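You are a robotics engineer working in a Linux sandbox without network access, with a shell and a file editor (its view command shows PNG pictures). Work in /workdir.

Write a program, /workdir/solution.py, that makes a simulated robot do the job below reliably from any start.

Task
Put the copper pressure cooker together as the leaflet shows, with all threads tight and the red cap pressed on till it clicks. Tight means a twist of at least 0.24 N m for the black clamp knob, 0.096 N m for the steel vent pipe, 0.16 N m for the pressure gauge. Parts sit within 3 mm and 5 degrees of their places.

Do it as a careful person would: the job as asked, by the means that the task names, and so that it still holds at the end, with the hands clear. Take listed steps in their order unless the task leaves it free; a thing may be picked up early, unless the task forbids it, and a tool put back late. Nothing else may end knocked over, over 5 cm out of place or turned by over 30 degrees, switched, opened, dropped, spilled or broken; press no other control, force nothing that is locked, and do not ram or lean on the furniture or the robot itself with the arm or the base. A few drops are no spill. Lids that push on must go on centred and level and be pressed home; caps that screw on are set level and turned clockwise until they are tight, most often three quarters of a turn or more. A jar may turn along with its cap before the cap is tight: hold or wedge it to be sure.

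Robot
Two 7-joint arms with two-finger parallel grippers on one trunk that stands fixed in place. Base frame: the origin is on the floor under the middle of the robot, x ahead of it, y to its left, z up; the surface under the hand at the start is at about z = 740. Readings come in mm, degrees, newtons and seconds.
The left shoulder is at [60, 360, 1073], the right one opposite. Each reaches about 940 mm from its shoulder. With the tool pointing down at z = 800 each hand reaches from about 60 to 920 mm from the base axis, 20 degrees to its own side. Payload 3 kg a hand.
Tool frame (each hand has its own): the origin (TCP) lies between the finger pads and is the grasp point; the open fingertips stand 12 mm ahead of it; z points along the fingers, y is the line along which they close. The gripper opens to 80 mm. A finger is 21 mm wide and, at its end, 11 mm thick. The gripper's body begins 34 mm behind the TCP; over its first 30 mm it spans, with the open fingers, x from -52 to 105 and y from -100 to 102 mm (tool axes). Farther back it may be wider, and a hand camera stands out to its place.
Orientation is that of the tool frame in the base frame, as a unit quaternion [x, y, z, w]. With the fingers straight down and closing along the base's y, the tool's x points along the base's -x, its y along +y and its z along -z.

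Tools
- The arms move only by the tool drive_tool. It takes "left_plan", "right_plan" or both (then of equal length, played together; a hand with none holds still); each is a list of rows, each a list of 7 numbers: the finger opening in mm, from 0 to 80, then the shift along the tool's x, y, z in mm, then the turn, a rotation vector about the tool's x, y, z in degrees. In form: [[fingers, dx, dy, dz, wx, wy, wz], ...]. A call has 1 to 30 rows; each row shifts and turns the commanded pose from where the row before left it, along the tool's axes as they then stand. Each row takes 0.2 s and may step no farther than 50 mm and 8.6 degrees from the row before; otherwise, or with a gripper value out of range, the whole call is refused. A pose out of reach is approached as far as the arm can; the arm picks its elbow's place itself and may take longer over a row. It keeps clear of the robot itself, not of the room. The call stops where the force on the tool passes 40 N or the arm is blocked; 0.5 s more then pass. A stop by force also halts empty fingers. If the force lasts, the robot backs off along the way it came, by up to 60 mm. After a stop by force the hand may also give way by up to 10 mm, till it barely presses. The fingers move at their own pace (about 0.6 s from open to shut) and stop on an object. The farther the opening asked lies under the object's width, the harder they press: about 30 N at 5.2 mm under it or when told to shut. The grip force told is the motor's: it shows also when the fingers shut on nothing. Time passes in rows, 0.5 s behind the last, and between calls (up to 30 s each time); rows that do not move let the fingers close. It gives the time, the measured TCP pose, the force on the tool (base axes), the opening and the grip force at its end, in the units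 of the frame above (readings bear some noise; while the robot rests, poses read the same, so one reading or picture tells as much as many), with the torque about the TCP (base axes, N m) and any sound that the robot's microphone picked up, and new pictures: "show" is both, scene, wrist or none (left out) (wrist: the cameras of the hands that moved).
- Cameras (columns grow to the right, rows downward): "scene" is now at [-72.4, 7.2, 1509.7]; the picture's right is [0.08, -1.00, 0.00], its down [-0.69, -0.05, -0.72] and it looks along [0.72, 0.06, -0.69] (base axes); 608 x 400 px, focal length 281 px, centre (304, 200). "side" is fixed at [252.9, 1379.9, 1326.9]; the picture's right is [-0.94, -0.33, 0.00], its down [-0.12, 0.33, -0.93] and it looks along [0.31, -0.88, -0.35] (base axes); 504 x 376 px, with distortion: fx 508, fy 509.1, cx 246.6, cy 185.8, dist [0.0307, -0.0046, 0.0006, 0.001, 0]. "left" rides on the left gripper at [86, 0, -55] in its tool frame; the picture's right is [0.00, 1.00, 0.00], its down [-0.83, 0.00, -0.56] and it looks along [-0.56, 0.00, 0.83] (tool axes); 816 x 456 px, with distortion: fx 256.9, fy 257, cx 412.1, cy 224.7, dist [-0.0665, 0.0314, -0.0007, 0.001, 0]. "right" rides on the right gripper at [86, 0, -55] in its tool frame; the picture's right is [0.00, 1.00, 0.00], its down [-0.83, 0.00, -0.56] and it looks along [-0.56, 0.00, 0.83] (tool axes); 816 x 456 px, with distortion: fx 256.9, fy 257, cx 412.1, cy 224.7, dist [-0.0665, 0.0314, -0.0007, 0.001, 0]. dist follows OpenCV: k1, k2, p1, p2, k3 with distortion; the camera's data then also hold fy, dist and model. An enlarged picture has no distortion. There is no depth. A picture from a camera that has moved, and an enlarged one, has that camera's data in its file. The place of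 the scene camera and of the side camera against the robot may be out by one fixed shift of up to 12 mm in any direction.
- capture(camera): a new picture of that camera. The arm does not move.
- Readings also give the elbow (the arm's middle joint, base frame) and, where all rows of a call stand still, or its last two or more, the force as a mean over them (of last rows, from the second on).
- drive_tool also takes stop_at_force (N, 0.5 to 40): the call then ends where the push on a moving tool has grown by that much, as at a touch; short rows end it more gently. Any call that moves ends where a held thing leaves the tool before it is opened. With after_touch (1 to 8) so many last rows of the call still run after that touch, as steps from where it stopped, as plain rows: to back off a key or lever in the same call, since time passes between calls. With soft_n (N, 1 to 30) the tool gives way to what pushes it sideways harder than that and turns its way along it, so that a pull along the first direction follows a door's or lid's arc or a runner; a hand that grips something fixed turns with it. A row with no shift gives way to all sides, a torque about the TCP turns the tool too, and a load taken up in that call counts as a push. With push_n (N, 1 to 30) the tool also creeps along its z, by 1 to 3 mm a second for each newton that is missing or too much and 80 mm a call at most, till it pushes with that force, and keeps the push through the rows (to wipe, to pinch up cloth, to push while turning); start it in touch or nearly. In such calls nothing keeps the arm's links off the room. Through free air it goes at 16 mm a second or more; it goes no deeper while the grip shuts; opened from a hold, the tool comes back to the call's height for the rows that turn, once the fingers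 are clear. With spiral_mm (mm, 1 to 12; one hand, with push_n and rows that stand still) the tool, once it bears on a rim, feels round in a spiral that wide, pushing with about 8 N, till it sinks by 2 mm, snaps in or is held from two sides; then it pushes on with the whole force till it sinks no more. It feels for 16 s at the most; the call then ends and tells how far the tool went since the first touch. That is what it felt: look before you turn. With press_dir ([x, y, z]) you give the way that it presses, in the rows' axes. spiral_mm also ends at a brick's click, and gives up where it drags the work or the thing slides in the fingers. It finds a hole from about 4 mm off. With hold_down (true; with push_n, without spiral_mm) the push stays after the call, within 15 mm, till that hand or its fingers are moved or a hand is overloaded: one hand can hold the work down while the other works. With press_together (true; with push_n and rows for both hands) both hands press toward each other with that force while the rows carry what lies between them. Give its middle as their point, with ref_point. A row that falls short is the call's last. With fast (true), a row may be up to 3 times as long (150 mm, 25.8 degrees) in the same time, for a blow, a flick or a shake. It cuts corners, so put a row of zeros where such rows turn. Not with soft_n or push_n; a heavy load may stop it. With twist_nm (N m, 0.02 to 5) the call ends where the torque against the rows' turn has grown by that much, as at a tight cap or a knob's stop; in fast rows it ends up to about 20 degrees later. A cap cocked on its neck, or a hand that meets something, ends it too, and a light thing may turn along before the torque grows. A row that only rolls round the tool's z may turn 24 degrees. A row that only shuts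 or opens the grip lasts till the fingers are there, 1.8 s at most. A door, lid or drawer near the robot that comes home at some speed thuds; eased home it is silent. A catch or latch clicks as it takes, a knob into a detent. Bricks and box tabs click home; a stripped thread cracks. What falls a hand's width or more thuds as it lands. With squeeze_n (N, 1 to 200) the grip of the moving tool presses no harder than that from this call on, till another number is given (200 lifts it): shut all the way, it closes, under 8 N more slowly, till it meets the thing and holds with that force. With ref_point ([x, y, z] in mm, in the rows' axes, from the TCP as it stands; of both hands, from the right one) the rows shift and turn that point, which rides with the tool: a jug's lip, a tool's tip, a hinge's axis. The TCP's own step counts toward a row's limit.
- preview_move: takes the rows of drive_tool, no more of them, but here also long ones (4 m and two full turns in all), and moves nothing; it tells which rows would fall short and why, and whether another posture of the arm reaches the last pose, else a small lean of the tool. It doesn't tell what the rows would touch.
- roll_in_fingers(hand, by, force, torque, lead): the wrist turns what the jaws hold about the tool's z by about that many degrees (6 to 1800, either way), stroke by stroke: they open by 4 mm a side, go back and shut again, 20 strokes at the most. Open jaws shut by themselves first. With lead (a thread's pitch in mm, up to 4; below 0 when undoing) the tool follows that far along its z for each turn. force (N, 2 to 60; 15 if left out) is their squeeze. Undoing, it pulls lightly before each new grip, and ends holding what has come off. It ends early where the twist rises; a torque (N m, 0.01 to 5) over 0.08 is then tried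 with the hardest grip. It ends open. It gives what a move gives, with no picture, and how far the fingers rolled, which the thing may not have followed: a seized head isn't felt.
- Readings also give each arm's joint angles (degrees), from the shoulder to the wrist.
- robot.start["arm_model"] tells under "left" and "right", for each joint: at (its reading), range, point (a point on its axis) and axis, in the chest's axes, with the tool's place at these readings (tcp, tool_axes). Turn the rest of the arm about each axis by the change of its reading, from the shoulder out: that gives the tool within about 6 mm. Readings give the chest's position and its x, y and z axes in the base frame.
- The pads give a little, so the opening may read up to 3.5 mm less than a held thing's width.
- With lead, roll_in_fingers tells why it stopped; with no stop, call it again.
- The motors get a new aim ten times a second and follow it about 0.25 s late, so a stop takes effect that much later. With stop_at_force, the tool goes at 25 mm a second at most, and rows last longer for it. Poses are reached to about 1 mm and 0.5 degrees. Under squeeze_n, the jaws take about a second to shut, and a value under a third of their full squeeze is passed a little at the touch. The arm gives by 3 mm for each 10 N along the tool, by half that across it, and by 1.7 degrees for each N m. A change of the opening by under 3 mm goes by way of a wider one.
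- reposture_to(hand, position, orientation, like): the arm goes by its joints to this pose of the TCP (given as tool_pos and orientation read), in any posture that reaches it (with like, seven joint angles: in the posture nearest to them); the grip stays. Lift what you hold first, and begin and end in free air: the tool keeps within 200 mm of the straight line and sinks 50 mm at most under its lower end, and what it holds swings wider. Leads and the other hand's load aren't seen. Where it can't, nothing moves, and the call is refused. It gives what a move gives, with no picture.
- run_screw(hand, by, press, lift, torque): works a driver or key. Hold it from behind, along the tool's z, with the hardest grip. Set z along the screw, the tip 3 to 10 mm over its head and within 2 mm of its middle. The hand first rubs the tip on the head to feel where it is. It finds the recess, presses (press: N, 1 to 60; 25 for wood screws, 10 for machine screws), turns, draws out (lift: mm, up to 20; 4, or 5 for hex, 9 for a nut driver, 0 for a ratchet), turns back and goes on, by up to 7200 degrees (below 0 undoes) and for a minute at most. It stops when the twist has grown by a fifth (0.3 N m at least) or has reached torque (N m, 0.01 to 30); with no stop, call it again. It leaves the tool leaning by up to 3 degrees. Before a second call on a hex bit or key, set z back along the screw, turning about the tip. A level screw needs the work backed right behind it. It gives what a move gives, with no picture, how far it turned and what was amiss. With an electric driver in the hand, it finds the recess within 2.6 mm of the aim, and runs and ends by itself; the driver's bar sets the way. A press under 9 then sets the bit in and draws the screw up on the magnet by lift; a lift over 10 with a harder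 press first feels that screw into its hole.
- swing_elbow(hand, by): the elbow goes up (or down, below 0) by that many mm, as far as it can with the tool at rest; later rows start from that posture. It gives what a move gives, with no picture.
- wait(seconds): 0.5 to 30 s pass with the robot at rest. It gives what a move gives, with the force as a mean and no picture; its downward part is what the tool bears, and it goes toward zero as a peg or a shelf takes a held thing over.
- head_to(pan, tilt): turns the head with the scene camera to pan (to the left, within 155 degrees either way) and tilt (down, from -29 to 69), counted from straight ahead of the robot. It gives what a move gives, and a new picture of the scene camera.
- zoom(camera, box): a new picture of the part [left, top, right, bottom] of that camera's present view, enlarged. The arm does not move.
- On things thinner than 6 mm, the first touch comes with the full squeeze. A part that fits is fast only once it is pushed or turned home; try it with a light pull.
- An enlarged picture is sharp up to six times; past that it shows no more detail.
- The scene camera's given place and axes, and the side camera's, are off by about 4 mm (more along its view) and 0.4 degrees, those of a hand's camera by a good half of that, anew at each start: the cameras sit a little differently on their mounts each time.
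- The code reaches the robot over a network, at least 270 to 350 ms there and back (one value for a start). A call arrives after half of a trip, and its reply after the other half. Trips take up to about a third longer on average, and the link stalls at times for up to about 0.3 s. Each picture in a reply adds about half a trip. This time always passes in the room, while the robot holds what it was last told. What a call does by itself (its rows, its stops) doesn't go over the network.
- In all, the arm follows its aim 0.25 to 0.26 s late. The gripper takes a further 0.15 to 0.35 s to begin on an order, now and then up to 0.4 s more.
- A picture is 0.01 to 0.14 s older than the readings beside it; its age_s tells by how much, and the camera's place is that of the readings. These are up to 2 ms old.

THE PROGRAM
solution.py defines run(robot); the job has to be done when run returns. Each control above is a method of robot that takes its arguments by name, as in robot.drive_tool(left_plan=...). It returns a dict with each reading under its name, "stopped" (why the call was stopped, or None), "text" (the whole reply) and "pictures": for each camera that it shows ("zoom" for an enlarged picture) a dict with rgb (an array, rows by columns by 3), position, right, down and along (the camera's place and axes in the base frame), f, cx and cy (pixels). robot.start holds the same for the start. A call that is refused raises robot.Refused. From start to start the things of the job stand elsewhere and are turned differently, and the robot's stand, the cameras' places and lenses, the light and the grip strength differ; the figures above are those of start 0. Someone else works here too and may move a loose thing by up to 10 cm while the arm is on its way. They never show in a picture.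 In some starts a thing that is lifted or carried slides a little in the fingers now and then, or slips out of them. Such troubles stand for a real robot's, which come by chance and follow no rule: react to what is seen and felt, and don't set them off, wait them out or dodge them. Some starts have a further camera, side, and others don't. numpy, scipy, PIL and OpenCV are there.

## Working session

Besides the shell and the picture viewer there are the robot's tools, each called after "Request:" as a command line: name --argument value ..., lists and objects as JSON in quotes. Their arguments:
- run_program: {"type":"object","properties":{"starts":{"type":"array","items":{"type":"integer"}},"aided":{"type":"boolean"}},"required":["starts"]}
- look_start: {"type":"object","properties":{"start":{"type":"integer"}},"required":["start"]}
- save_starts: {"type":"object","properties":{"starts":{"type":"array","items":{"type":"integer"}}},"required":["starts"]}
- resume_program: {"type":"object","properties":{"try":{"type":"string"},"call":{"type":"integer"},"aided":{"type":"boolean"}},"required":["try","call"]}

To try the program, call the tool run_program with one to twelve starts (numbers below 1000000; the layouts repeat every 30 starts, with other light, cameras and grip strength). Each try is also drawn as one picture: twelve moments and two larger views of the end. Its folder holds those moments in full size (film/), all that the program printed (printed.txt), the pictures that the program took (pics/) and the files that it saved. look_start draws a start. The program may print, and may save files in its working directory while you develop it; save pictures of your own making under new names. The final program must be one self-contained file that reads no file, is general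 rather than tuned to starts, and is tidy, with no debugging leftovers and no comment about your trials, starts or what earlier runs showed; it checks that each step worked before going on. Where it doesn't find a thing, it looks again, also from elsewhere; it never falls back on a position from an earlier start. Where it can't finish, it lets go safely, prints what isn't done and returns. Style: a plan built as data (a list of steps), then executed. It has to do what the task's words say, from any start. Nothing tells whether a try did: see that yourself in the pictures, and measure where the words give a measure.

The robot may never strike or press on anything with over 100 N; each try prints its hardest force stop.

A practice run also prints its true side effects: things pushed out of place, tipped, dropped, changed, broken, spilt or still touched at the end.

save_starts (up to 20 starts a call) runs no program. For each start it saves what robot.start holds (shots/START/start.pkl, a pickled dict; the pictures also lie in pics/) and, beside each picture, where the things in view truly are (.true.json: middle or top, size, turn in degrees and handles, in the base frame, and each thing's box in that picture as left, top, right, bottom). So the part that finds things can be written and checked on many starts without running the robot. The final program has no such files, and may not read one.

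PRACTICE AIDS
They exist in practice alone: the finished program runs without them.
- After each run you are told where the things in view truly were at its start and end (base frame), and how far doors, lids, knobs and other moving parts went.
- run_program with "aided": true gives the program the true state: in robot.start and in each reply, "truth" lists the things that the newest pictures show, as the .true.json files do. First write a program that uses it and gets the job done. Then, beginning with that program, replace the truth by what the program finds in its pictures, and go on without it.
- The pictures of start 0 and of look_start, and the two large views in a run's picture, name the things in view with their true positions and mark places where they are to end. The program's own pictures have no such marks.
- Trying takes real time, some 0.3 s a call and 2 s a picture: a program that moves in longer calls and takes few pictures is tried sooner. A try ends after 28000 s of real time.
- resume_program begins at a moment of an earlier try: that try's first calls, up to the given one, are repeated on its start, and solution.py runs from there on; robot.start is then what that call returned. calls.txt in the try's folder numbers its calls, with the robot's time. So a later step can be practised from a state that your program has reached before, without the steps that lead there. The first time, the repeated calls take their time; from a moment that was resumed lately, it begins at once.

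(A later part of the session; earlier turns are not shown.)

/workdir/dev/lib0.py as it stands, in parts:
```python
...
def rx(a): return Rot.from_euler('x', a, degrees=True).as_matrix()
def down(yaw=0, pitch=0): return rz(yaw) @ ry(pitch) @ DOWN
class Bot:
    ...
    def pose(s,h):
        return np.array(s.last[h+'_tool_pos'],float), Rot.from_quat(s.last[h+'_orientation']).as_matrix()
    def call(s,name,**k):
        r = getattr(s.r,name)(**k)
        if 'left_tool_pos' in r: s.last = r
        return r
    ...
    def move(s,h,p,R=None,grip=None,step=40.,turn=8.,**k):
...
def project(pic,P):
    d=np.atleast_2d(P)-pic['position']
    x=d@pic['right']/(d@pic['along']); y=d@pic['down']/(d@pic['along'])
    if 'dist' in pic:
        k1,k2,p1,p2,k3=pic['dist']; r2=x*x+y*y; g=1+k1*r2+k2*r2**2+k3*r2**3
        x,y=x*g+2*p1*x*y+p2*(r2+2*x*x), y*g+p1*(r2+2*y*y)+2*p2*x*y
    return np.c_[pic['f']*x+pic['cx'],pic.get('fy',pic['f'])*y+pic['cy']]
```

```bash
cd /workdir; cat >> dev/lib0.py <<'EOF'
CAM_P=np.array([86.,0,-55]); CAM_R=np.array([[0,1,0],[-0.826,0,-0.563],[-0.563,0,0.826]])
def fakepic(b,h):
    p,R=b.pose(h); s=b.r.start['pictures'][h]
    d={k:s[k] for k in ('f','fy','cx','cy','dist')}
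    d.update(position=p+R@CAM_P,right=R@CAM_R[0],down=R@CAM_R[1],along=R@CAM_R[2]); return d
def zoom_at(b,h,P,half=68):
    u,v=project(fakepic(b,h),np.array(P,float))[0]
    hv=half*456/816
    u=min(max(u,half),816-half); v=min(max(v,hv),456-hv)
    r=b.r.zoom(camera=h,box=[u-half,v-hv,u+half,v+hv])
    b.log.append((h,b.pose(h),r['pictures']['zoom'],list(P)))
    return r['pictures']['zoom']
def shot(b,h):
    r=b.r.capture(camera=h); b.log.append((h,b.pose(h),r['pictures'][h],None)); return r['pictures'][h]
def dump(b,name='log.pkl'):
    pickle.dump(b.log,open(name,'wb'))
EOF
cat > dev/e3.py <<'EOF'
def run(robot):
    b=Bot(robot)
    def go(h,p,R):
        b.move(h,p,R); b.call('wait',seconds=0.5)
    try:
        go('right',[480,-450,1000],down(0))
        for p,R in (([640,450,930],down(0)),([640,450,930],down(70)),([640,450,930],down(-70)),([640,450,930],down(-150)),([640,450,900],down(0,25)),([700,450,930],down(0,-20)),([640,400,900],rx(25)@down(0)),([640,450,860],down(0))):
            go('left',p,R); shot(b,'left'); 
            zoom_at(b,'left',b.pose('left')[0]+b.pose('left')[1]@[20,0,150],204)
        # ring, knob
        go('left',[690,499,810],down(0,-10)); zoom_at(b,'left',[732,499,749]); zoom_at(b,'left',[670,483,745]); zoom_at(b,'left',[752,400,745]); zoom_at(b,'left',[584,366,749])
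        go('left',[680,400,810],down(-90,-15)); zoom_at(b,'left',[584,366,749]); zoom_at(b,'left',[740,253,835]); zoom_at(b,'left',[740,146,800],160)
        go('left',[740,420,850],down(-90,-35)); zoom_at(b,'left',[740,253,835]); zoom_at(b,'left',[740,146,800],130);  zoom_at(b,'left',[740,146,740],130)
        go('left',[760,430,810],down(-45,-15)); zoom_at(b,'left',[851,349,748],130)
        go('left',[840,360,830],down(0,-10)); zoom_at(b,'left',[851,349,748],160)
        go('left',[760,300,950],down(0,0))
        go('left',[740,146,900],down(0,0)); zoom_at(b,'left',[740,146,830],220); zoom_at(b,'left',[655,146,830]); zoom_at(b,'left',[740,253,835]); zoom_at(b,'left',[740,146,740],130)
        go('left',[680,146,890],down(0,-10)); zoom_at(b,'left',[655,146,830]); zoom_at(b,'left',[825,146,830]);zoom_at(b,'left',[740,253,835]); zoom_at(b,'left',[740,39,835])
        go('left',[700,190,890],down(-90,0)); zoom_at(b,'left',[740,146,830],220); zoom_at(b,'left',[740,253,835]); zoom_at(b,'left',[740,39,835]); zoom_at(b,'left',[740,146,740],130)
        go('left',[700,190,1000],down(0,0))
        go('left',[830,190,1000],down(0,-40)); shot(b,'left')
        go('left',[560,100,1000],down(0,0))
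        go('left',[540,70,830],down(0,-15)); zoom_at(b,'left',[593,21,771]); zoom_at(b,'left',[594,119,761]); zoom_at(b,'left',[597,198,764])
        go('left',[500,500,1000],down(0,0))
        for p,R in (([640,-350,930],down(0)),([640,-350,930],down(70)),([640,-350,930],down(-70)),([640,-350,930],down(150)),([640,-350,900],down(0,25)),([700,-350,930],down(0,-20)),([640,-300,900],rx(25)@down(0)),([700,-266,860],down(0))):
            go('right',p,R); shot(b,'right'); 
            zoom_at(b,'right',[701,-266,750],204)
        go('right',[560,-266,810],down(0,-15)); zoom_at(b,'right',[701,-266,760],130); zoom_at(b,'right',[701,-266,775]);  zoom_at(b,'right',[661,-296,755]); zoom_at(b,'right',[690,-216,755]); zoom_at(b,'right',[750,-276,755]); zoom_at(b,'right',[636,-180,745])
        go('right',[680,-400,810],down(90,-15)); zoom_at(b,'right',[701,-266,760],130); zoom_at(b,'right',[701,-266,775]);  zoom_at(b,'right',[661,-296,755]); zoom_at(b,'right',[690,-216,755]); zoom_at(b,'right',[750,-276,755]); zoom_at(b,'right',[765,-351,745])
        go('right',[700,-300,900],down(30,-15))
        go('right',[780,-150,830],down(30,-25)); zoom_at(b,'right',[883,-63,771],130); zoom_at(b,'right',[883,-63,790])
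        go('right',[840,-90,880],down(20,-25)); zoom_at(b,'right',[883,-63,771],130); zoom_at(b,'right',[883,-63,790])
    finally:
        dump(b)
EOF
cat dev/lib0.py dev/e3.py > solution.py
```

```text
(no output)
```

Request:
run_program --starts '[0]' --aided true

```text
start 0: the program ran to its end; ended at 187 s after 148 calls; force stops 0; side effects: none; picture: runs/005_start0/film.png
truly, at the start (base frame, mm): copper cooker pot middle [740.0, 146.0, 800.0], turned -90.0 degrees; cross trivet middle [851.0, 349.0, 748.0], turned -47.0 degrees; steel steamer insert middle [883.0, -63.0, 771.0], turned -103.0 degrees; blue sealing ring middle [752.0, 483.0, 745.0], turned -65.0 degrees; steel cooker lid middle [701.0, -266.0, 764.0], turned 127.0 degrees; brass valve weight middle [594.0, 119.0, 761.0], turned -87.0 degrees; black clamp knob middle [584.0, 366.0, 749.0], turned -5.0 degrees; black clamp knob middle [732.0, 499.0, 749.0], turned 54.0 degrees; steel vent pipe middle [597.0, 198.0, 764.0], turned -106.0 degrees; red safety cap middle [576.0, 255.0, 756.0], turned 15.0 degrees; pressure gauge middle [593.0, 21.0, 771.0], turned -90.0 degrees
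truly, at the end (base frame, mm): copper cooker pot middle [740.0, 146.0, 800.0], turned -90.0 degrees; cross trivet middle [851.0, 349.0, 748.0], turned -47.0 degrees; steel steamer insert middle [883.0, -63.0, 771.0], turned -103.0 degrees; blue sealing ring middle [752.0, 483.0, 745.0], turned -65.0 degrees; steel cooker lid middle [701.0, -266.0, 764.0], turned 127.0 degrees; brass valve weight middle [594.0, 119.0, 761.0], turned -87.0 degrees; black clamp knob middle [584.0, 366.0, 749.0], turned -5.0 degrees; black clamp knob middle [732.0, 499.0, 749.0], turned 54.0 degrees; steel vent pipe middle [597.0, 198.0, 764.0], turned -106.0 degrees; red safety cap middle [576.0, 255.0, 756.0], turned 15.0 degrees; pressure gauge middle [593.0, 21.0, 771.0], turned -90.0 degrees; leaflet middle [1104.0, 146.0, 873.0], turned -90.0 degrees
t=118.6 right ->[ 640. -350.  930.] err [-0.3 -2.5  3.4] ang [0.   0.11 0.  ] F [-1.3, 0.3, 0.4] T [0.01, 0.02, 0.0] w 80.0 gf 0.2 stop None J [4.2, 15.5, -3.5, 119.9, 1.3, 44.8, -0.1]
t=123.7 right ->[ 640. -350.  930.] err [ 1.2  4.2 -1. ] ang [-0.04  0.25 -0.3 ] F [-1.1, 0.5, 0.2] T [0.02, 0.0, 0.0] w 80.0 gf 0.1 stop None J [-3.9, 16.2, 5.4, 119.6, -2.5, 44.4, -67.1]
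t=130.6 right ->[ 640. -350.  930.] err [ 0.5 -0.3 -0.7] ang [-0.35  0.1   0.21] F [0.1, 0.0, -0.2] T [0.0, 0.03, 0.0] w 80.0 gf 0.0 stop None J [12.3, 16.1, -11.7, 120.2, 5.1, 43.7, 67.6]
t=136.8 right ->[ 640. -350.  930.] err [ 0.5  0.1 -1.1] ang [  0.03   0.11 -48.19] F [-0.1, 0.1, 0.1] T [0.02, -0.01, -0.02] w 80.0 gf 0.0 stop None J [71.0, 86.6, -96.0, 113.6, 84.6, 94.0, 118.8]
t=144.3 right ->[ 640. -350.  900.] err [-0.2  0.9  0.7] ang [ 0.26  0.18 -0.65] F [-0.1, -0.4, -0.3] T [0.03, 0.01, 0.03] w 80.0 gf 0.0 stop None J [55.7, 71.6, -80.3, 92.2, 57.7, 101.1, -34.2]
t=148.8 right ->[ 700. -350.  930.] err [-1.7 -1.9 -0.2] ang [ 0.17 -0.04  0.32] F [-0.4, 0.1, 0.9] T [0.0, -0.01, -0.02] w 80.0 gf 0.0 stop None J [71.9, 71.4, -84.6, 115.5, 89.7, 62.8, -45.8]
t=153.1 right ->[ 640. -300.  900.] err [0.4 0.8 1.4] ang [ 0.18 -0.31 -0.19] F [-0.2, 0.2, -0.1] T [-0.01, 0.01, 0.01] w 80.0 gf 0.1 stop None J [65.5, 59.9, -79.5, 114.5, 83.9, 86.4, -45.7]
t=157.2 right ->[ 700. -266.  860.] err [-0.8  1.1 -3.6] ang [-0.23  0.46  0.  ] F [-0.5, 1.2, -0.6] T [0.03, -0.01, 0.04] w 80.0 gf 0.1 stop None J [66.8, 75.2, -78.2, 99.4, 76.9, 76.9, -29.5]
t=161.5 right ->[ 560. -266.  810.] err [-0.7 -0.8  1.6] ang [ 0.21  0.05 -0.14] F [-0.4, -0.3, 0.3] T [0.0, -0.01, -0.02] w 80.0 gf 0.1 stop None J [94.1, 73.3, -74.3, 135.6, 100.3, 55.9, -44.5]
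t=169.5 right ->[ 680. -400.  810.] err [ 0.4 -2.7  0.6] ang [-0.2  -0.11 -0.3 ] F [0.4, 0.3, 0.2] T [-0.03, 0.01, -0.02] w 80.0 gf 0.1 stop None J [51.5, 77.4, -76.0, 103.0, 90.3, 85.3, -140.7]
t=176.6 right ->[ 700. -300.  900.] err [0.4 2.1 0.6] ang [ 0.04 -0.21  0.07] F [0.2, 0.5, 0.4] T [0.0, 0.02, -0.02] w 80.0 gf 0.2 stop None J [70.8, 74.5, -83.8, 110.7, 92.0, 73.6, -71.2]
t=179.9 right ->[ 780. -150.  830.] err [-0.8 -1.5  0.8] ang [-0.04  0.34  0.23] F [0.2, 0.2, 0.7] T [0.03, 0.0, 0.01] w 80.0 gf 0.0 stop None J [68.0, 83.2, -75.0, 90.2, 104.5, 60.6, -58.5]
t=183.9 right ->[840. -90. 880.] err [-0.2  1.3 -0.1] ang [ 0.02 -0.08 -0.3 ] F [-1.2, -0.9, -0.3] T [0.03, -0.01, -0.02] w 80.0 gf 0.0 stop None J [59.5, 84.2, -77.0, 68.5, 92.9, 58.3, -32.4]
```

```bash
cd /workdir; R=$(ls -d runs/* | tail -1); cat $R/printed.txt | cut -c1-100; ls -la $R | head
```

```text
t=2.5 right ->[ 480. -450. 1000.] err [-0.5 -0.3 -2.5] ang [-0.11 -0.11  0.  ] F [-0.7, 0.5, 0.3] T 
t=6.3 left ->[640. 450. 930.] err [-2.7 -1.1  1.3] ang [0.11 0.11 0.  ] F [0.1, 0.1, 0.9] T [0.03, -
t=11.5 left ->[640. 450. 930.] err [ 2.8  1.3 -1.1] ang [ 0.16 -0.03 -0.21] F [-0.1, -0.8, 0.3] T [0
t=18.4 left ->[640. 450. 930.] err [ 0.7  0.6 -0.4] ang [0.04 0.25 0.05] F [0.1, -0.8, -0.2] T [-0.0
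t=23.9 left ->[640. 450. 930.] err [-0.8 -0.2  0.3] ang [-0.22 -0.06  0.2 ] F [0.1, -0.2, 0.1] T [0.
t=31.0 left ->[640. 450. 900.] err [-1.6 -0.2  0.8] ang [-0.02  0.18  0.11] F [0.4, 0.1, 0.4] T [-0.
t=35.7 left ->[700. 450. 930.] err [-0.9 -0.2 -1.3] ang [-0.4   0.08 -0.28] F [0.3, -0.4, -0.1] T [0
t=39.9 left ->[640. 400. 900.] err [ 2.   0.7 -0.8] ang [ 0.04 -0.52  0.24] F [-0.1, -0.1, 0.1] T [-
t=43.9 left ->[640. 450. 860.] err [-0.3  0.2  1. ] ang [ 0.   -0.11 -0.11] F [0.3, -0.7, -0.1] T [0
t=47.8 left ->[690. 499. 810.] err [-2.5  1.1 -0.4] ang [-0.03  0.36 -0.34] F [0.0, 0.0, 1.1] T [0.0
t=54.7 left ->[680. 400. 810.] err [ 2.8 -0.4  2.3] ang [ 0.26 -0.03  0.13] F [0.4, 0.3, -0.6] T [-0
t=59.3 left ->[740. 420. 850.] err [-1.1  3.1  0.5] ang [-0.21  0.13  0.41] F [-0.6, 0.1, -0.2] T [-
t=64.6 left ->[760. 430. 810.] err [ 0.9 -2.9 -2.3] ang [ 0.01  0.07 -0.2 ] F [-0.2, 0.2, -0.5] T [-
t=68.5 left ->[840. 360. 830.] err [ 0.2 -1.4 -0.3] ang [ 0.1   0.13 -0.12] F [-0.9, 1.1, -0.4] T [-
t=73.0 left ->[760. 300. 950.] err [-0.4  2.4 -0.8] ang [0.23 0.23 0.  ] F [0.2, -0.4, -0.5] T [-0.0
t=77.0 left ->[740. 146. 900.] err [0.2 0.7 3.2] ang [ 0.11 -0.23 -0.11] F [0.5, 0.3, 0.0] T [0.0, -
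t=82.6 left ->[680. 146. 890.] err [ 3.3 -2.3 -1.6] ang [-0.22  0.24  0.13] F [0.4, 0.3, -0.4] T [-0
t=89.4 left ->[700. 190. 890.] err [-3.   0.5  0.2] ang [-0.08  0.24  0.08] F [0.6, -0.2, 0.2] T [0.
t=96.1 left ->[ 700.  190. 1000.] err [ 0.   0.7 -0.1] ang [ 0.46 -0.23 -0.11] F [0.0, -0.1, 1.0] T 
t=100.1 left ->[ 830.  190. 1000.] err [-1.3 -0.6  2.4] ang [-0.25  0.27 -0.03] F [-0.2, -0.3, 0.0] 
t=104.7 left ->[ 560.  100. 1000.] err [ 0.6 -0.6 -2.1] ang [ 0.23 -0.23  0.  ] F [-0.2, 0.0, -0.2] 
t=108.0 left ->[540.  70. 830.] err [-0.9  4.  -1.2] ang [-0.34  0.18  0.04] F [-0.5, -0.8, -0.1] T 
t=115.0 left ->[ 500.  500. 1000.] err [ 3.9 -2.9 -3. ] ang [ 0.11 -0.23  0.34] F [-0.2, 0.3, 1.0] T
t=118.6 right ->[ 640. -350.  930.] err [-0.3 -2.5  3.4] ang [0.   0.11 0.  ] F [-1.3, 0.3, 0.4] T [
t=123.7 right ->[ 640. -350.  930.] err [ 1.2  4.2 -1. ] ang [-0.04  0.25 -0.3 ] F [-1.1, 0.5, 0.2] 
t=130.6 right ->[ 640. -350.  930.] err [ 0.5 -0.3 -0.7] ang [-0.35  0.1   0.21] F [0.1, 0.0, -0.2] 
t=136.8 right ->[ 640. -350.  930.] err [ 0.5  0.1 -1.1] ang [  0.03   0.11 -48.19] F [-0.1, 0.1, 0.
t=144.3 right ->[ 640. -350.  900.] err [-0.2  0.9  0.7] ang [ 0.26  0.18 -0.65] F [-0.1, -0.4, -0.3
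t=148.8 right ->[ 700. -350.  930.] err [-1.7 -1.9 -0.2] ang [ 0.17 -0.04  0.32] F [-0.4, 0.1, 0.9] 
t=153.1 right ->[ 640. -300.  900.] err [0.4 0.8 1.4] ang [ 0.18 -0.31 -0.19] F [-0.2, 0.2, -0.1] T 
t=157.2 right ->[ 700. -266.  860.] err [-0.8  1.1 -3.6] ang [-0.23  0.46  0.  ] F [-0.5, 1.2, -0.6]
t=161.5 right ->[ 560. -266.  810.] err [-0.7 -0.8  1.6] ang [ 0.21  0.05 -0.14] F [-0.4, -0.3, 0.3]
t=169.5 right ->[ 680. -400.  810.] err [ 0.4 -2.7  0.6] ang [-0.2  -0.11 -0.3 ] F [0.4, 0.3, 0.2] T
t=176.6 right ->[ 700. -300.  900.] err [0.4 2.1 0.6] ang [ 0.04 -0.21  0.07] F [0.2, 0.5, 0.4] T [0
t=179.9 right ->[ 780. -150.  830.] err [-0.8 -1.5  0.8] ang [-0.04  0.34  0.23] F [0.2, 0.2, 0.7] T
t=183.9 right ->[840. -90. 880.] err [-0.2  1.3 -0.1] ang [ 0.02 -0.08 -0.3 ] F [-1.2, -0.9, -0.3] T
total 84052
drwxr-xr-x 4 agent agent     4096 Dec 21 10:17 .
drwxr-xr-x 6 agent agent     4096 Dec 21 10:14 ..
-rw-r--r-- 1 agent agent     2591 Jan  1  1970 calls.txt
drwxr-xr-x 2 agent agent     4096 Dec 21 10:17 film
-rw-r--r-- 1 agent agent  1580184 Jan  1  1970 film.png
-rw-r--r-- 1 agent agent 84447803 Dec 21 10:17 log.pkl
drwxr-xr-x 2 agent agent     4096 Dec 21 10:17 pics
-rw-r--r-- 1 agent agent     6825 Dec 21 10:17 printed.txt
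-rw-r--r-- 1 agent agent     6544 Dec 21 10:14 solution.py
```

```bash
cd /workdir; cat > dev/cal0.py <<'EOF'
import pickle, numpy as np, cv2, sys, itertools
from scipy.optimize import least_squares
from scipy.spatial.transform import Rotation as Rot
np.set_printoptions(precision=3, suppress=True, linewidth=200)
class View:
    def __init__(s,pic,fix=np.zeros(6)):
        s.pic=pic; s.rgb=pic['rgb']
        R0=np.array([pic['right'],pic['down'],pic['along']],float).T
        u,_,vt=np.linalg.svd(R0); s.R0=u@vt; s.p0=np.array(pic['position'],float)
        s.K=np.array([[pic['f'],0,pic['cx']],[0,pic.get('fy',pic['f']),pic['cy']],[0,0,1.]])
        s.dist=np.array(pic.get('dist',np.zeros(5)),float)
        s.set(fix)
    def set(s,fix):
        s.p=s.p0+s.R0@fix[:3]; s.R=s.R0@Rot.from_rotvec(fix[3:6],degrees=True).as_matrix()
    def project(s,P):
        d=(P-s.p)@s.R; z=np.maximum(d[...,2],1e-3); x=np.clip(d[...,0]/z,-3,3); y=np.clip(d[...,1]/z,-3,3)
        k1,k2,p1,p2,k3=s.dist; r2=x*x+y*y; g=1+k1*r2+k2*r2**2+k3*r2**3
        x,y=x*g+2*p1*x*y+p2*(r2+2*x*x), y*g+p1*(r2+2*y*y)+2*p2*x*y
        return np.stack([s.K[0,0]*x+s.K[0,2]-OFF,s.K[1,1]*y+s.K[1,2]-OFF],-1)
    def cam_rays(s,uv):
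        n=cv2.undistortPointsIter((np.array(uv,float)+OFF).reshape(-1,1,2),s.K,s.dist,None,None,(3,30,1e-8)).reshape(-1,2)
        return np.c_[n,np.ones(len(n))]
    def hit(s,rays,z):
        d=rays@s.R.T; return s.p+d*((z-s.p[2])/d[:,2])[:,None]
OFF=0.5
def ortho(v,x0,y0,n,res,z):
    X,Y=np.meshgrid(x0+np.arange(n)*res,y0+np.arange(n)*res,indexing='ij')
    P=np.stack([X,Y,np.full_like(X,z)],-1); uv=v.project(P).astype(np.float32)
    im=cv2.remap(v.rgb,uv[...,0],uv[...,1],cv2.INTER_CUBIC)
    h,w=v.rgb.shape[:2]
    ok=(uv[...,0]>2)&(uv[...,0]<w-3)&(uv[...,1]>2)&(uv[...,1]<h-3)&(((P-v.p)@v.R)[...,2]>20)
    d=P-v.p; ok&=(np.hypot(d[...,0],d[...,1])<1.7*abs(d[...,2]))
    return im,ok
def calibrate(views,c,z=740.,it=2):
    x=np.r_[np.zeros(6),z]; res=0.6; n=900; x0,y0=c[0]-n*res/2,c[1]-n*res/2
    for k in range(it):
        O=[]
        for v in views:
            v.set(x); im,ok=ortho(v,x0,y0,n,res,x[6])
            lab=cv2.cvtColor(cv2.GaussianBlur(im,(0,0),2),cv2.COLOR_RGB2LAB).astype(np.float32); med=np.median(lab[ok],0)
            good=ok&(np.abs(lab[...,1:]-med[1:]).max(-1)<5)&(np.abs(lab[...,0]-med[0])<45)
            g=np.log(im.astype(np.float32).sum(-1)+10); g=cv2.GaussianBlur(g,(0,0),1.5)-cv2.GaussianBlur(g,(0,0),6)
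            O.append((g,cv2.erode(good.astype(np.uint8),np.ones((71,71),np.uint8))))
        M=[]; H=28; S=14 if k==0 else 4
        for i,j in itertools.combinations(range(len(views)),2):
            pts=[]
            for a in range(50,n-50,40):
                for b in range(50,n-50,40):
                    if O[i][1][a,b] and O[j][1][a,b]:
                        r=cv2.matchTemplate(O[j][0][a-H-S:a+H+S+1,b-H-S:b+H+S+1],O[i][0][a-H:a+H+1,b-H:b+H+1],cv2.TM_CCOEFF_NORMED)
                        u,w=np.unravel_index(r.argmax(),r.shape)
                        if r.max()>0.7 and 0<u<2*S and 0<w<2*S:
                            q=r[u-1:u+2,w-1:w+2]; gr=np.array([q[2,1]-q[0,1],q[1,2]-q[1,0]])/2
                            xy=(q[2,2]+q[0,0]-q[0,2]-q[2,0])/4
                            He=np.array([[q[2,1]+q[0,1]-2*q[1,1],xy],[xy,q[1,2]+q[1,0]-2*q[1,1]]])
                            du,dw=-np.linalg.solve(He,gr)
                            pts.append([x0+a*res,y0+b*res,x[6],x0+(a+u-S+du)*res,y0+(b+w-S+dw)*res,x[6]])
            if pts:
                pts=np.array(pts); M.append((i,j,(pts[:,:3]-views[i].p)@views[i].R,(pts[:,3:]-views[j].p)@views[j].R))
        def f(x):
            for v in views: v.set(x)
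            return np.concatenate([(views[i].hit(a,x[6])-views[j].hit(b,x[6]))[:,:2].ravel() for i,j,a,b in M]+[x[:6]*[.02,.02,.02,.2,.2,.2]])
        r=least_squares(f,x,loss='soft_l1',f_scale=0.2); x=r.x; e=f(x)
        print(len(e)//2,'x',x,'med',np.median(np.abs(e)))
    return x
if __name__=='__main__':
    L=pickle.load(open('runs/005_start0/log.pkl','rb'))
    for OFF in (0.5,0):
      for h,c in (('left',(680,450)),('right',(680,-300))):
        E=[e for e in L if e[0]==h][:16]
        print(h,'off',OFF,'plain'); calibrate([View(e[2]) for e in E if e[3] is None],c)
        print(h,'zoom'); calibrate([View(e[2]) for e in E if e[3] is not None],c)
EOF
time python3 dev/cal0.py
```

```text
left off 0.5 plain
1629 x [  1.569   0.213  -2.928   0.012   0.079   0.035 739.63 ] med 0.1848156512019159
1640 x [  1.556   0.213  -2.943   0.01    0.083   0.034 739.637] med 0.18414969692909722
left zoom
607 x [  0.821   0.63   -2.798   0.16    0.21    0.09  739.653] med 0.1311081178833433
622 x [  0.837   0.637  -2.785   0.162   0.209   0.084 739.664] med 0.1285471518195891
right off 0.5 plain
632 x [  1.315  -1.312  -2.748  -0.092  -0.049   0.107 741.077] med 0.17857761046019505
644 x [  1.312  -1.317  -2.74   -0.093  -0.047   0.105 741.097] med 0.1766950734402144
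right zoom
484 x [  1.458  -0.917  -2.798  -0.041  -0.078   0.087 741.931] med 0.16414511683080946
489 x [  1.495  -0.849  -2.794  -0.044  -0.082   0.085 742.192] med 0.1560886673851769
left off 0 plain
1622 x [  1.883   0.346  -2.968  -0.072   0.12    0.033 739.68 ] med 0.20708788539178613
1639 x [  1.838   0.343  -3.     -0.074   0.13    0.031 739.674] med 0.20609552068953008
left zoom
605 x [  0.908   0.657  -2.852   0.11    0.245   0.093 739.647] med 0.132263218881576
622 x [  0.924   0.66   -2.859   0.11    0.242   0.089 739.649] med 0.13289904313623424
right off 0 plain
631 x [  1.593  -1.377  -2.69   -0.188   0.001   0.11  740.76 ] med 0.21852469778973216
648 x [  1.596  -1.377  -2.689  -0.189   0.002   0.106 740.771] med 0.2097440833418318
right zoom
483 x [  1.705  -0.904  -2.731  -0.087  -0.067   0.086 741.808] med 0.16346691280158154
490 x [  1.714  -0.873  -2.731  -0.092  -0.066   0.085 741.99 ] med 0.1594735646440597
real	0m50.948s
user	0m46.575s
sys	0m7.070s
```

```bash
cd /workdir; cat > dev/cal1.py <<'EOF'
from cal0 import *
import cal0
def matches(views,c,x):
    res=0.6; n=900; x0,y0=c[0]-n*res/2,c[1]-n*res/2
    O=[]
    for v in views:
        v.set(x); im,ok=ortho(v,x0,y0,n,res,x[6])
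        lab=cv2.cvtColor(cv2.GaussianBlur(im,(0,0),2),cv2.COLOR_RGB2LAB).astype(np.float32); med=np.median(lab[ok],0)
        good=ok&(np.abs(lab[...,1:]-med[1:]).max(-1)<5)&(np.abs(lab[...,0]-med[0])<45)
        g=np.log(im.astype(np.float32).sum(-1)+10); g=cv2.GaussianBlur(g,(0,0),1.5)-cv2.GaussianBlur(g,(0,0),6)
        O.append((g,cv2.erode(good.astype(np.uint8),np.ones((71,71),np.uint8))))
    M=[]; H=28; S=4
    for i,j in itertools.combinations(range(len(views)),2):
        pts=[]
        for a in range(50,n-50,30):
            for b in range(50,n-50,30):
                if O[i][1][a,b] and O[j][1][a,b]:
                    r=cv2.matchTemplate(O[j][0][a-H-S:a+H+S+1,b-H-S:b+H+S+1],O[i][0][a-H:a+H+1,b-H:b+H+1],cv2.TM_CCOEFF_NORMED)
                    u,w=np.unravel_index(r.argmax(),r.shape)
                    if r.max()>0.8 and 0<u<2*S and 0<w<2*S:
                        q=r[u-1:u+2,w-1:w+2]; gr=np.array([q[2,1]-q[0,1],q[1,2]-q[1,0]])/2
                        xy=(q[2,2]+q[0,0]-q[0,2]-q[2,0])/4
                        He=np.array([[q[2,1]+q[0,1]-2*q[1,1],xy],[xy,q[1,2]+q[1,0]-2*q[1,1]]])
                        du,dw=-np.linalg.solve(He,gr)
                        pts.append([x0+a*res,y0+b*res,x[6],x0+(a+u-S+du)*res,y0+(b+w-S+dw)*res,x[6]])
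        if pts:
            pts=np.array(pts); a=(pts[:,:3]-views[i].p)@views[i].R; b=(pts[:,3:]-views[j].p)@views[j].R
            M.append((i,j,a/a[:,2:],b/b[:,2:]))
    return M
L=pickle.load(open('runs/005_start0/log.pkl','rb'))
for h,c,x0 in (('left',(680,450),[1,.5,-2.8,.1,.2,.05,739.7]),('right',(680,-300),[1.4,-1,-2.8,-.05,-.05,.1,741])):
  E=[e for e in L if e[0]==h][:16]
  for kind in ('plain','zoom'):
    views=[View(e[2]) for e in E if (e[3] is None)==(kind=='plain')]
    M=matches(views,c,np.array(x0))
    for mode in ('base','intr','perview','both'):
        def f(x):
            for k,v in enumerate(views): v.set(x[:6]+(x[11+6*k:17+6*k] if mode in('perview','both') else 0))
            def W(a):
                if mode not in('intr','both'): return a
                r2=(a[:,:2]**2).sum(1,keepdims=True)
                return np.c_[a[:,:2]*(1+x[7]/100+x[8]/100*r2)+x[9:11]/100,a[:,2]]
            return np.concatenate([(views[i].hit(W(a),x[6])-views[j].hit(W(b),x[6]))[:,:2].ravel() for i,j,a,b in M]+[x[:6]*[.02,.02,.02,.2,.2,.2],x[7:11]*.05,x[11:]*np.tile([.5,.5,.5,3,3,3],8)])
        r=least_squares(f,np.r_[x0,np.zeros(52)],loss='soft_l1',f_scale=0.1,max_nfev=15); x=r.x; e=f(x)[:-58]
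        print(h,kind,mode,len(e)//2,x[:11],'med',np.median(np.abs(e)).round(3))
        if mode=='both': print(x[11:].reshape(-1,6))
EOF
cd dev; sed -i "s#runs/005#../runs/005#" cal1.py; time python3 cal1.py
```

```text
left plain base 2729 [  1.584   0.213  -2.942   0.011   0.077   0.032 739.599   0.      0.      0.      0.   ] med 0.189
left plain intr 2729 [  1.279   0.283  -2.754   0.028   0.027   0.039 739.619   0.109  -0.019   0.212   0.011] med 0.173
left plain perview 2729 [  1.647   0.323  -1.846   0.021   0.14    0.083 741.162  -0.     -0.     -0.     -0.   ] med 0.065
left plain both 2729 [  1.628   0.481  -0.689  -0.006   0.115   0.1   742.98   -0.172  -0.019   0.022  -0.071] med 0.064
[[ 0.174 -0.069  0.504  0.021  0.01   0.011]
 [ 0.044  0.011  0.073 -0.111 -0.004  0.015]
 [-0.108 -0.105  0.406  0.048 -0.074 -0.066]
 [ 0.013 -0.241  0.468 -0.063 -0.148 -0.112]
 [-0.116  0.776  0.006  0.03   0.032 -0.035]
 [-0.192 -1.161 -0.986 -0.025  0.002  0.026]
 [ 0.798  0.086  0.11  -0.003  0.02   0.043]
 [-0.143  1.037 -0.778  0.019  0.017  0.017]]
left zoom base 1031 [  0.914   0.619  -2.85    0.157   0.195   0.08  739.59    0.      0.      0.      0.   ] med 0.127
left zoom intr 1031 [  0.75    0.709  -2.98    0.045   0.091   0.093 739.656   0.032  -0.063   0.252  -0.22 ] med 0.123
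left zoom perview 1031 [  1.617   0.166  -1.375   0.126   0.086   0.115 740.612   0.     -0.     -0.     -0.   ] med 0.052
left zoom both 1031 [  1.664   0.726  -2.61   -0.058   0.071   0.122 741.257  -0.124  -0.014  -0.013  -0.329] med 0.049
[[ 0.216  0.01   0.296  0.049  0.011  0.007]
 [-0.157  0.035 -0.154 -0.078  0.038  0.01 ]
 [-0.057 -0.057  0.207  0.059 -0.045 -0.037]
 [-0.004 -0.051  0.236 -0.013 -0.084 -0.1  ]
 [ 0.12   0.01  -0.038 -0.022 -0.001 -0.023]
 [-0.089 -0.272 -0.214 -0.01  -0.021  0.008]
 [ 0.346  0.03  -0.027 -0.01   0.018  0.071]
 [-0.254  0.441 -0.179  0.033  0.039  0.028]]
right plain base 1122 [  1.304  -1.3    -2.732  -0.094  -0.046   0.106 741.163   0.      0.      0.      0.   ] med 0.174
right plain intr 1122 [  0.941  -1.17   -1.647   0.04   -0.133   0.109 741.434   0.331   0.178   0.291   0.245] med 0.125
right plain perview 1122 [  1.731   0.366  -2.726  -0.035  -0.019   0.221 745.625   0.     -0.     -0.      0.   ] med 0.053
right plain both 1122 [  1.558   0.178  -2.956  -0.029  -0.048   0.178 745.336  -0.204  -0.076   0.023   0.021] med 0.051
[[ 0.304  0.082  0.462  0.011  0.018 -0.01 ]
 [-0.018  0.003  0.127 -0.082 -0.001 -0.022]
 [ 0.    -0.     0.     0.     0.     0.   ]
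 [ 0.    -0.    -0.    -0.     0.    -0.   ]
 [-0.     0.    -0.    -0.     0.     0.   ]
 [-0.087 -0.221 -0.035  0.033 -0.004  0.015]
 [ 0.173  0.276 -0.068 -0.017 -0.033  0.023]
 [-1.569 -0.104 -0.982  0.013  0.013 -0.004]]
right zoom base 835 [  1.412  -0.98   -2.767  -0.044  -0.072   0.093 741.785   0.      0.      0.      0.   ] med 0.169
right zoom intr 835 [  1.096  -0.898  -1.735  -0.103  -0.176   0.108 741.697   0.223   0.347   0.29   -0.16 ] med 0.12
right zoom perview 835 [  1.466  -1.017  -2.7     0.034  -0.027   0.087 740.984   0.     -0.     -0.     -0.   ] med 0.045
right zoom both 835 [  1.466  -0.474  -2.992  -0.056  -0.047   0.088 741.988  -0.154  -0.019   0.021  -0.231] med 0.041
[[ 0.314  0.159  0.051  0.001 -0.     0.007]
 [-0.095  0.034 -0.23  -0.067  0.007 -0.01 ]
 [-0.071  0.016  0.137  0.035 -0.022 -0.034]
 [-0.    -0.012  0.124  0.011 -0.062 -0.07 ]
 [ 0.062  0.087 -0.224  0.005  0.025 -0.014]
 [ 0.096 -0.07   0.016 -0.007 -0.008  0.039]
 [ 0.025 -0.047  0.088 -0.005  0.005  0.07 ]
 [-0.485 -0.175 -0.073  0.001  0.034  0.016]]
real	0m31.006s
user	0m40.252s
sys	0m2.022s
```

```bash
cd /workdir; cat > /tmp/c.py <<'EOF'
import pickle, numpy as np, cv2
from scipy.spatial.transform import Rotation as Rot
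np.set_printoptions(precision=2, suppress=True, linewidth=200)
ims=[]
for s in range(20):
    st=pickle.load(open(f'shots/{s}/start.pkl','rb'))
    o=[]
    for h in ('left','right'):
        p=st['pictures'][h]; R=Rot.from_quat(st[h+'_orientation']).as_matrix()
        C=R.T@np.array([p['right'],p['down'],p['along']]).T
        o.append((R.T@(p['position']-st[h+'_tool_pos']), Rot.from_matrix(C).as_euler('xyz',degrees=True),p['f'],p['cx'],p['cy'],p['dist'][0]))
        if s<8: ims.append(cv2.resize(p['rgb'][280:380,240:580],None,fx=2,fy=2,interpolation=cv2.INTER_CUBIC))
    print(s,*o[0],'|',*o[1])
g=np.vstack([np.hstack(ims[i*2:i*2+2]) for i in range(8)]); g[:,::100]=255
cv2.imwrite('v/m.png',g[...,::-1])
EOF
python3 /tmp/c.py
```

```text
0 [ 85.7  -0.2 -54.2] [-34.29  -0.12  90.06] 256.9 412.1 224.7 -0.0665 | [ 84.7  -0.5 -54.9] [-34.27  -0.13  90.06] 256.9 412.1 224.7 -0.0665
1 [ 85.6  -0.2 -53.7] [-34.14  -0.04  89.96] 256.9 412.1 224.7 -0.0665 | [ 85.3   1.5 -54.9] [-34.13  -0.04  89.95] 256.9 412.1 224.7 -0.0665
2 [ 85.4   0.1 -54.2] [-34.26   0.03  90.04] 256.9 412.1 224.7 -0.0665 | [ 86.2   1.2 -55.1] [-34.24   0.03  90.04] 256.9 412.1 224.7 -0.0665
3 [ 85.5  -0.1 -54. ] [-34.19  -0.05  90.07] 256.9 412.1 224.7 -0.0665 | [ 84.7  -1.  -54.4] [-34.18  -0.05  90.05] 256.9 412.1 224.7 -0.0665
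4 [ 85.6  -0.1 -54.3] [-34.24   0.03  89.98] 256.9 412.1 224.7 -0.0665 | [ 85.5  -0.7 -54.4] [-34.25   0.02  89.98] 256.9 412.1 224.7 -0.0665
5 [ 85.6  -0.1 -54.1] [-34.21   0.04  89.99] 256.9 412.1 224.7 -0.0665 | [ 84.5  -0.1 -54.9] [-34.17   0.04  89.99] 256.9 412.1 224.7 -0.0665
6 [ 85.7   0.  -54. ] [-34.23   0.03  90.03] 256.9 412.1 224.7 -0.0665 | [ 86.3  -1.1 -54.8] [-34.23   0.03  90.03] 256.9 412.1 224.7 -0.0665
7 [ 85.4   0.1 -54. ] [-34.18  -0.07  90.01] 256.9 412.1 224.7 -0.0665 | [ 84.7   0.6 -54.9] [-34.16  -0.04  89.98] 256.9 412.1 224.7 -0.0665
8 [ 85.5   0.1 -53.9] [-34.2    0.02  89.99] 256.9 412.1 224.7 -0.0665 | [ 86.8   0.5 -55. ] [-34.19   0.03  89.98] 256.9 412.1 224.7 -0.0665
9 [ 85.5   0.1 -54.1] [-34.2    0.04  89.95] 256.9 412.1 224.7 -0.0665 | [ 86.1   1.1 -54.8] [-34.21   0.03  89.98] 256.9 412.1 224.7 -0.0665
10 [ 85.8   0.2 -53.6] [-34.28  -0.09  89.99] 256.9 412.1 224.7 -0.0665 | [ 86.5   0.6 -55. ] [-34.27  -0.09  89.99] 256.9 412.1 224.7 -0.0665
11 [ 85.7  -0.2 -54.6] [-34.29   0.06  90.12] 256.9 412.1 224.7 -0.0665 | [ 84.4   0.  -54.9] [-34.3    0.06  90.15] 256.9 412.1 224.7 -0.0665
12 [ 85.4   0.1 -54.1] [-34.24  -0.01  90.04] 256.9 412.1 224.7 -0.0665 | [ 85.6   1.1 -54.8] [-34.23  -0.01  90.03] 256.9 412.1 224.7 -0.0665
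13 [ 85.6   0.  -54. ] [-34.21  -0.07  90.  ] 256.9 412.1 224.7 -0.0665 | [ 86.9  -0.3 -55. ] [-34.18  -0.05  90.02] 256.9 412.1 224.7 -0.0665
14 [ 85.6   0.2 -54.2] [-34.19  -0.02  89.93] 256.9 412.1 224.7 -0.0665 | [ 87.    0.2 -54.9] [-34.19   0.    89.94] 256.9 412.1 224.7 -0.0665
15 [ 85.8  -0.1 -54.1] [-34.22   0.05  90.01] 256.9 412.1 224.7 -0.0665 | [ 84.6  -0.1 -55. ] [-34.21   0.05  90.  ] 256.9 412.1 224.7 -0.0665
16 [ 85.8   0.4 -53.6] [-34.24  -0.12  89.95] 256.9 412.1 224.7 -0.0665 | [ 86.7  -0.4 -54.9] [-34.26  -0.13  89.96] 256.9 412.1 224.7 -0.0665
17 [ 85.5   0.1 -54.3] [-34.22  -0.04  89.93] 256.9 412.1 224.7 -0.0665 | [ 86.2  -0.5 -54.6] [-34.25  -0.05  89.93] 256.9 412.1 224.7 -0.0665
18 [ 85.7  -0.1 -54.1] [-34.18   0.07  90.04] 256.9 412.1 224.7 -0.0665 | [ 84.8  -0.2 -55. ] [-34.18   0.08  90.03] 256.9 412.1 224.7 -0.0665
19 [ 85.8   0.  -54. ] [-34.18   0.02  89.98] 256.9 412.1 224.7 -0.0665 | [ 86.2  -1.1 -54.8] [-34.17   0.02  89.99] 256.9 412.1 224.7 -0.0665
```

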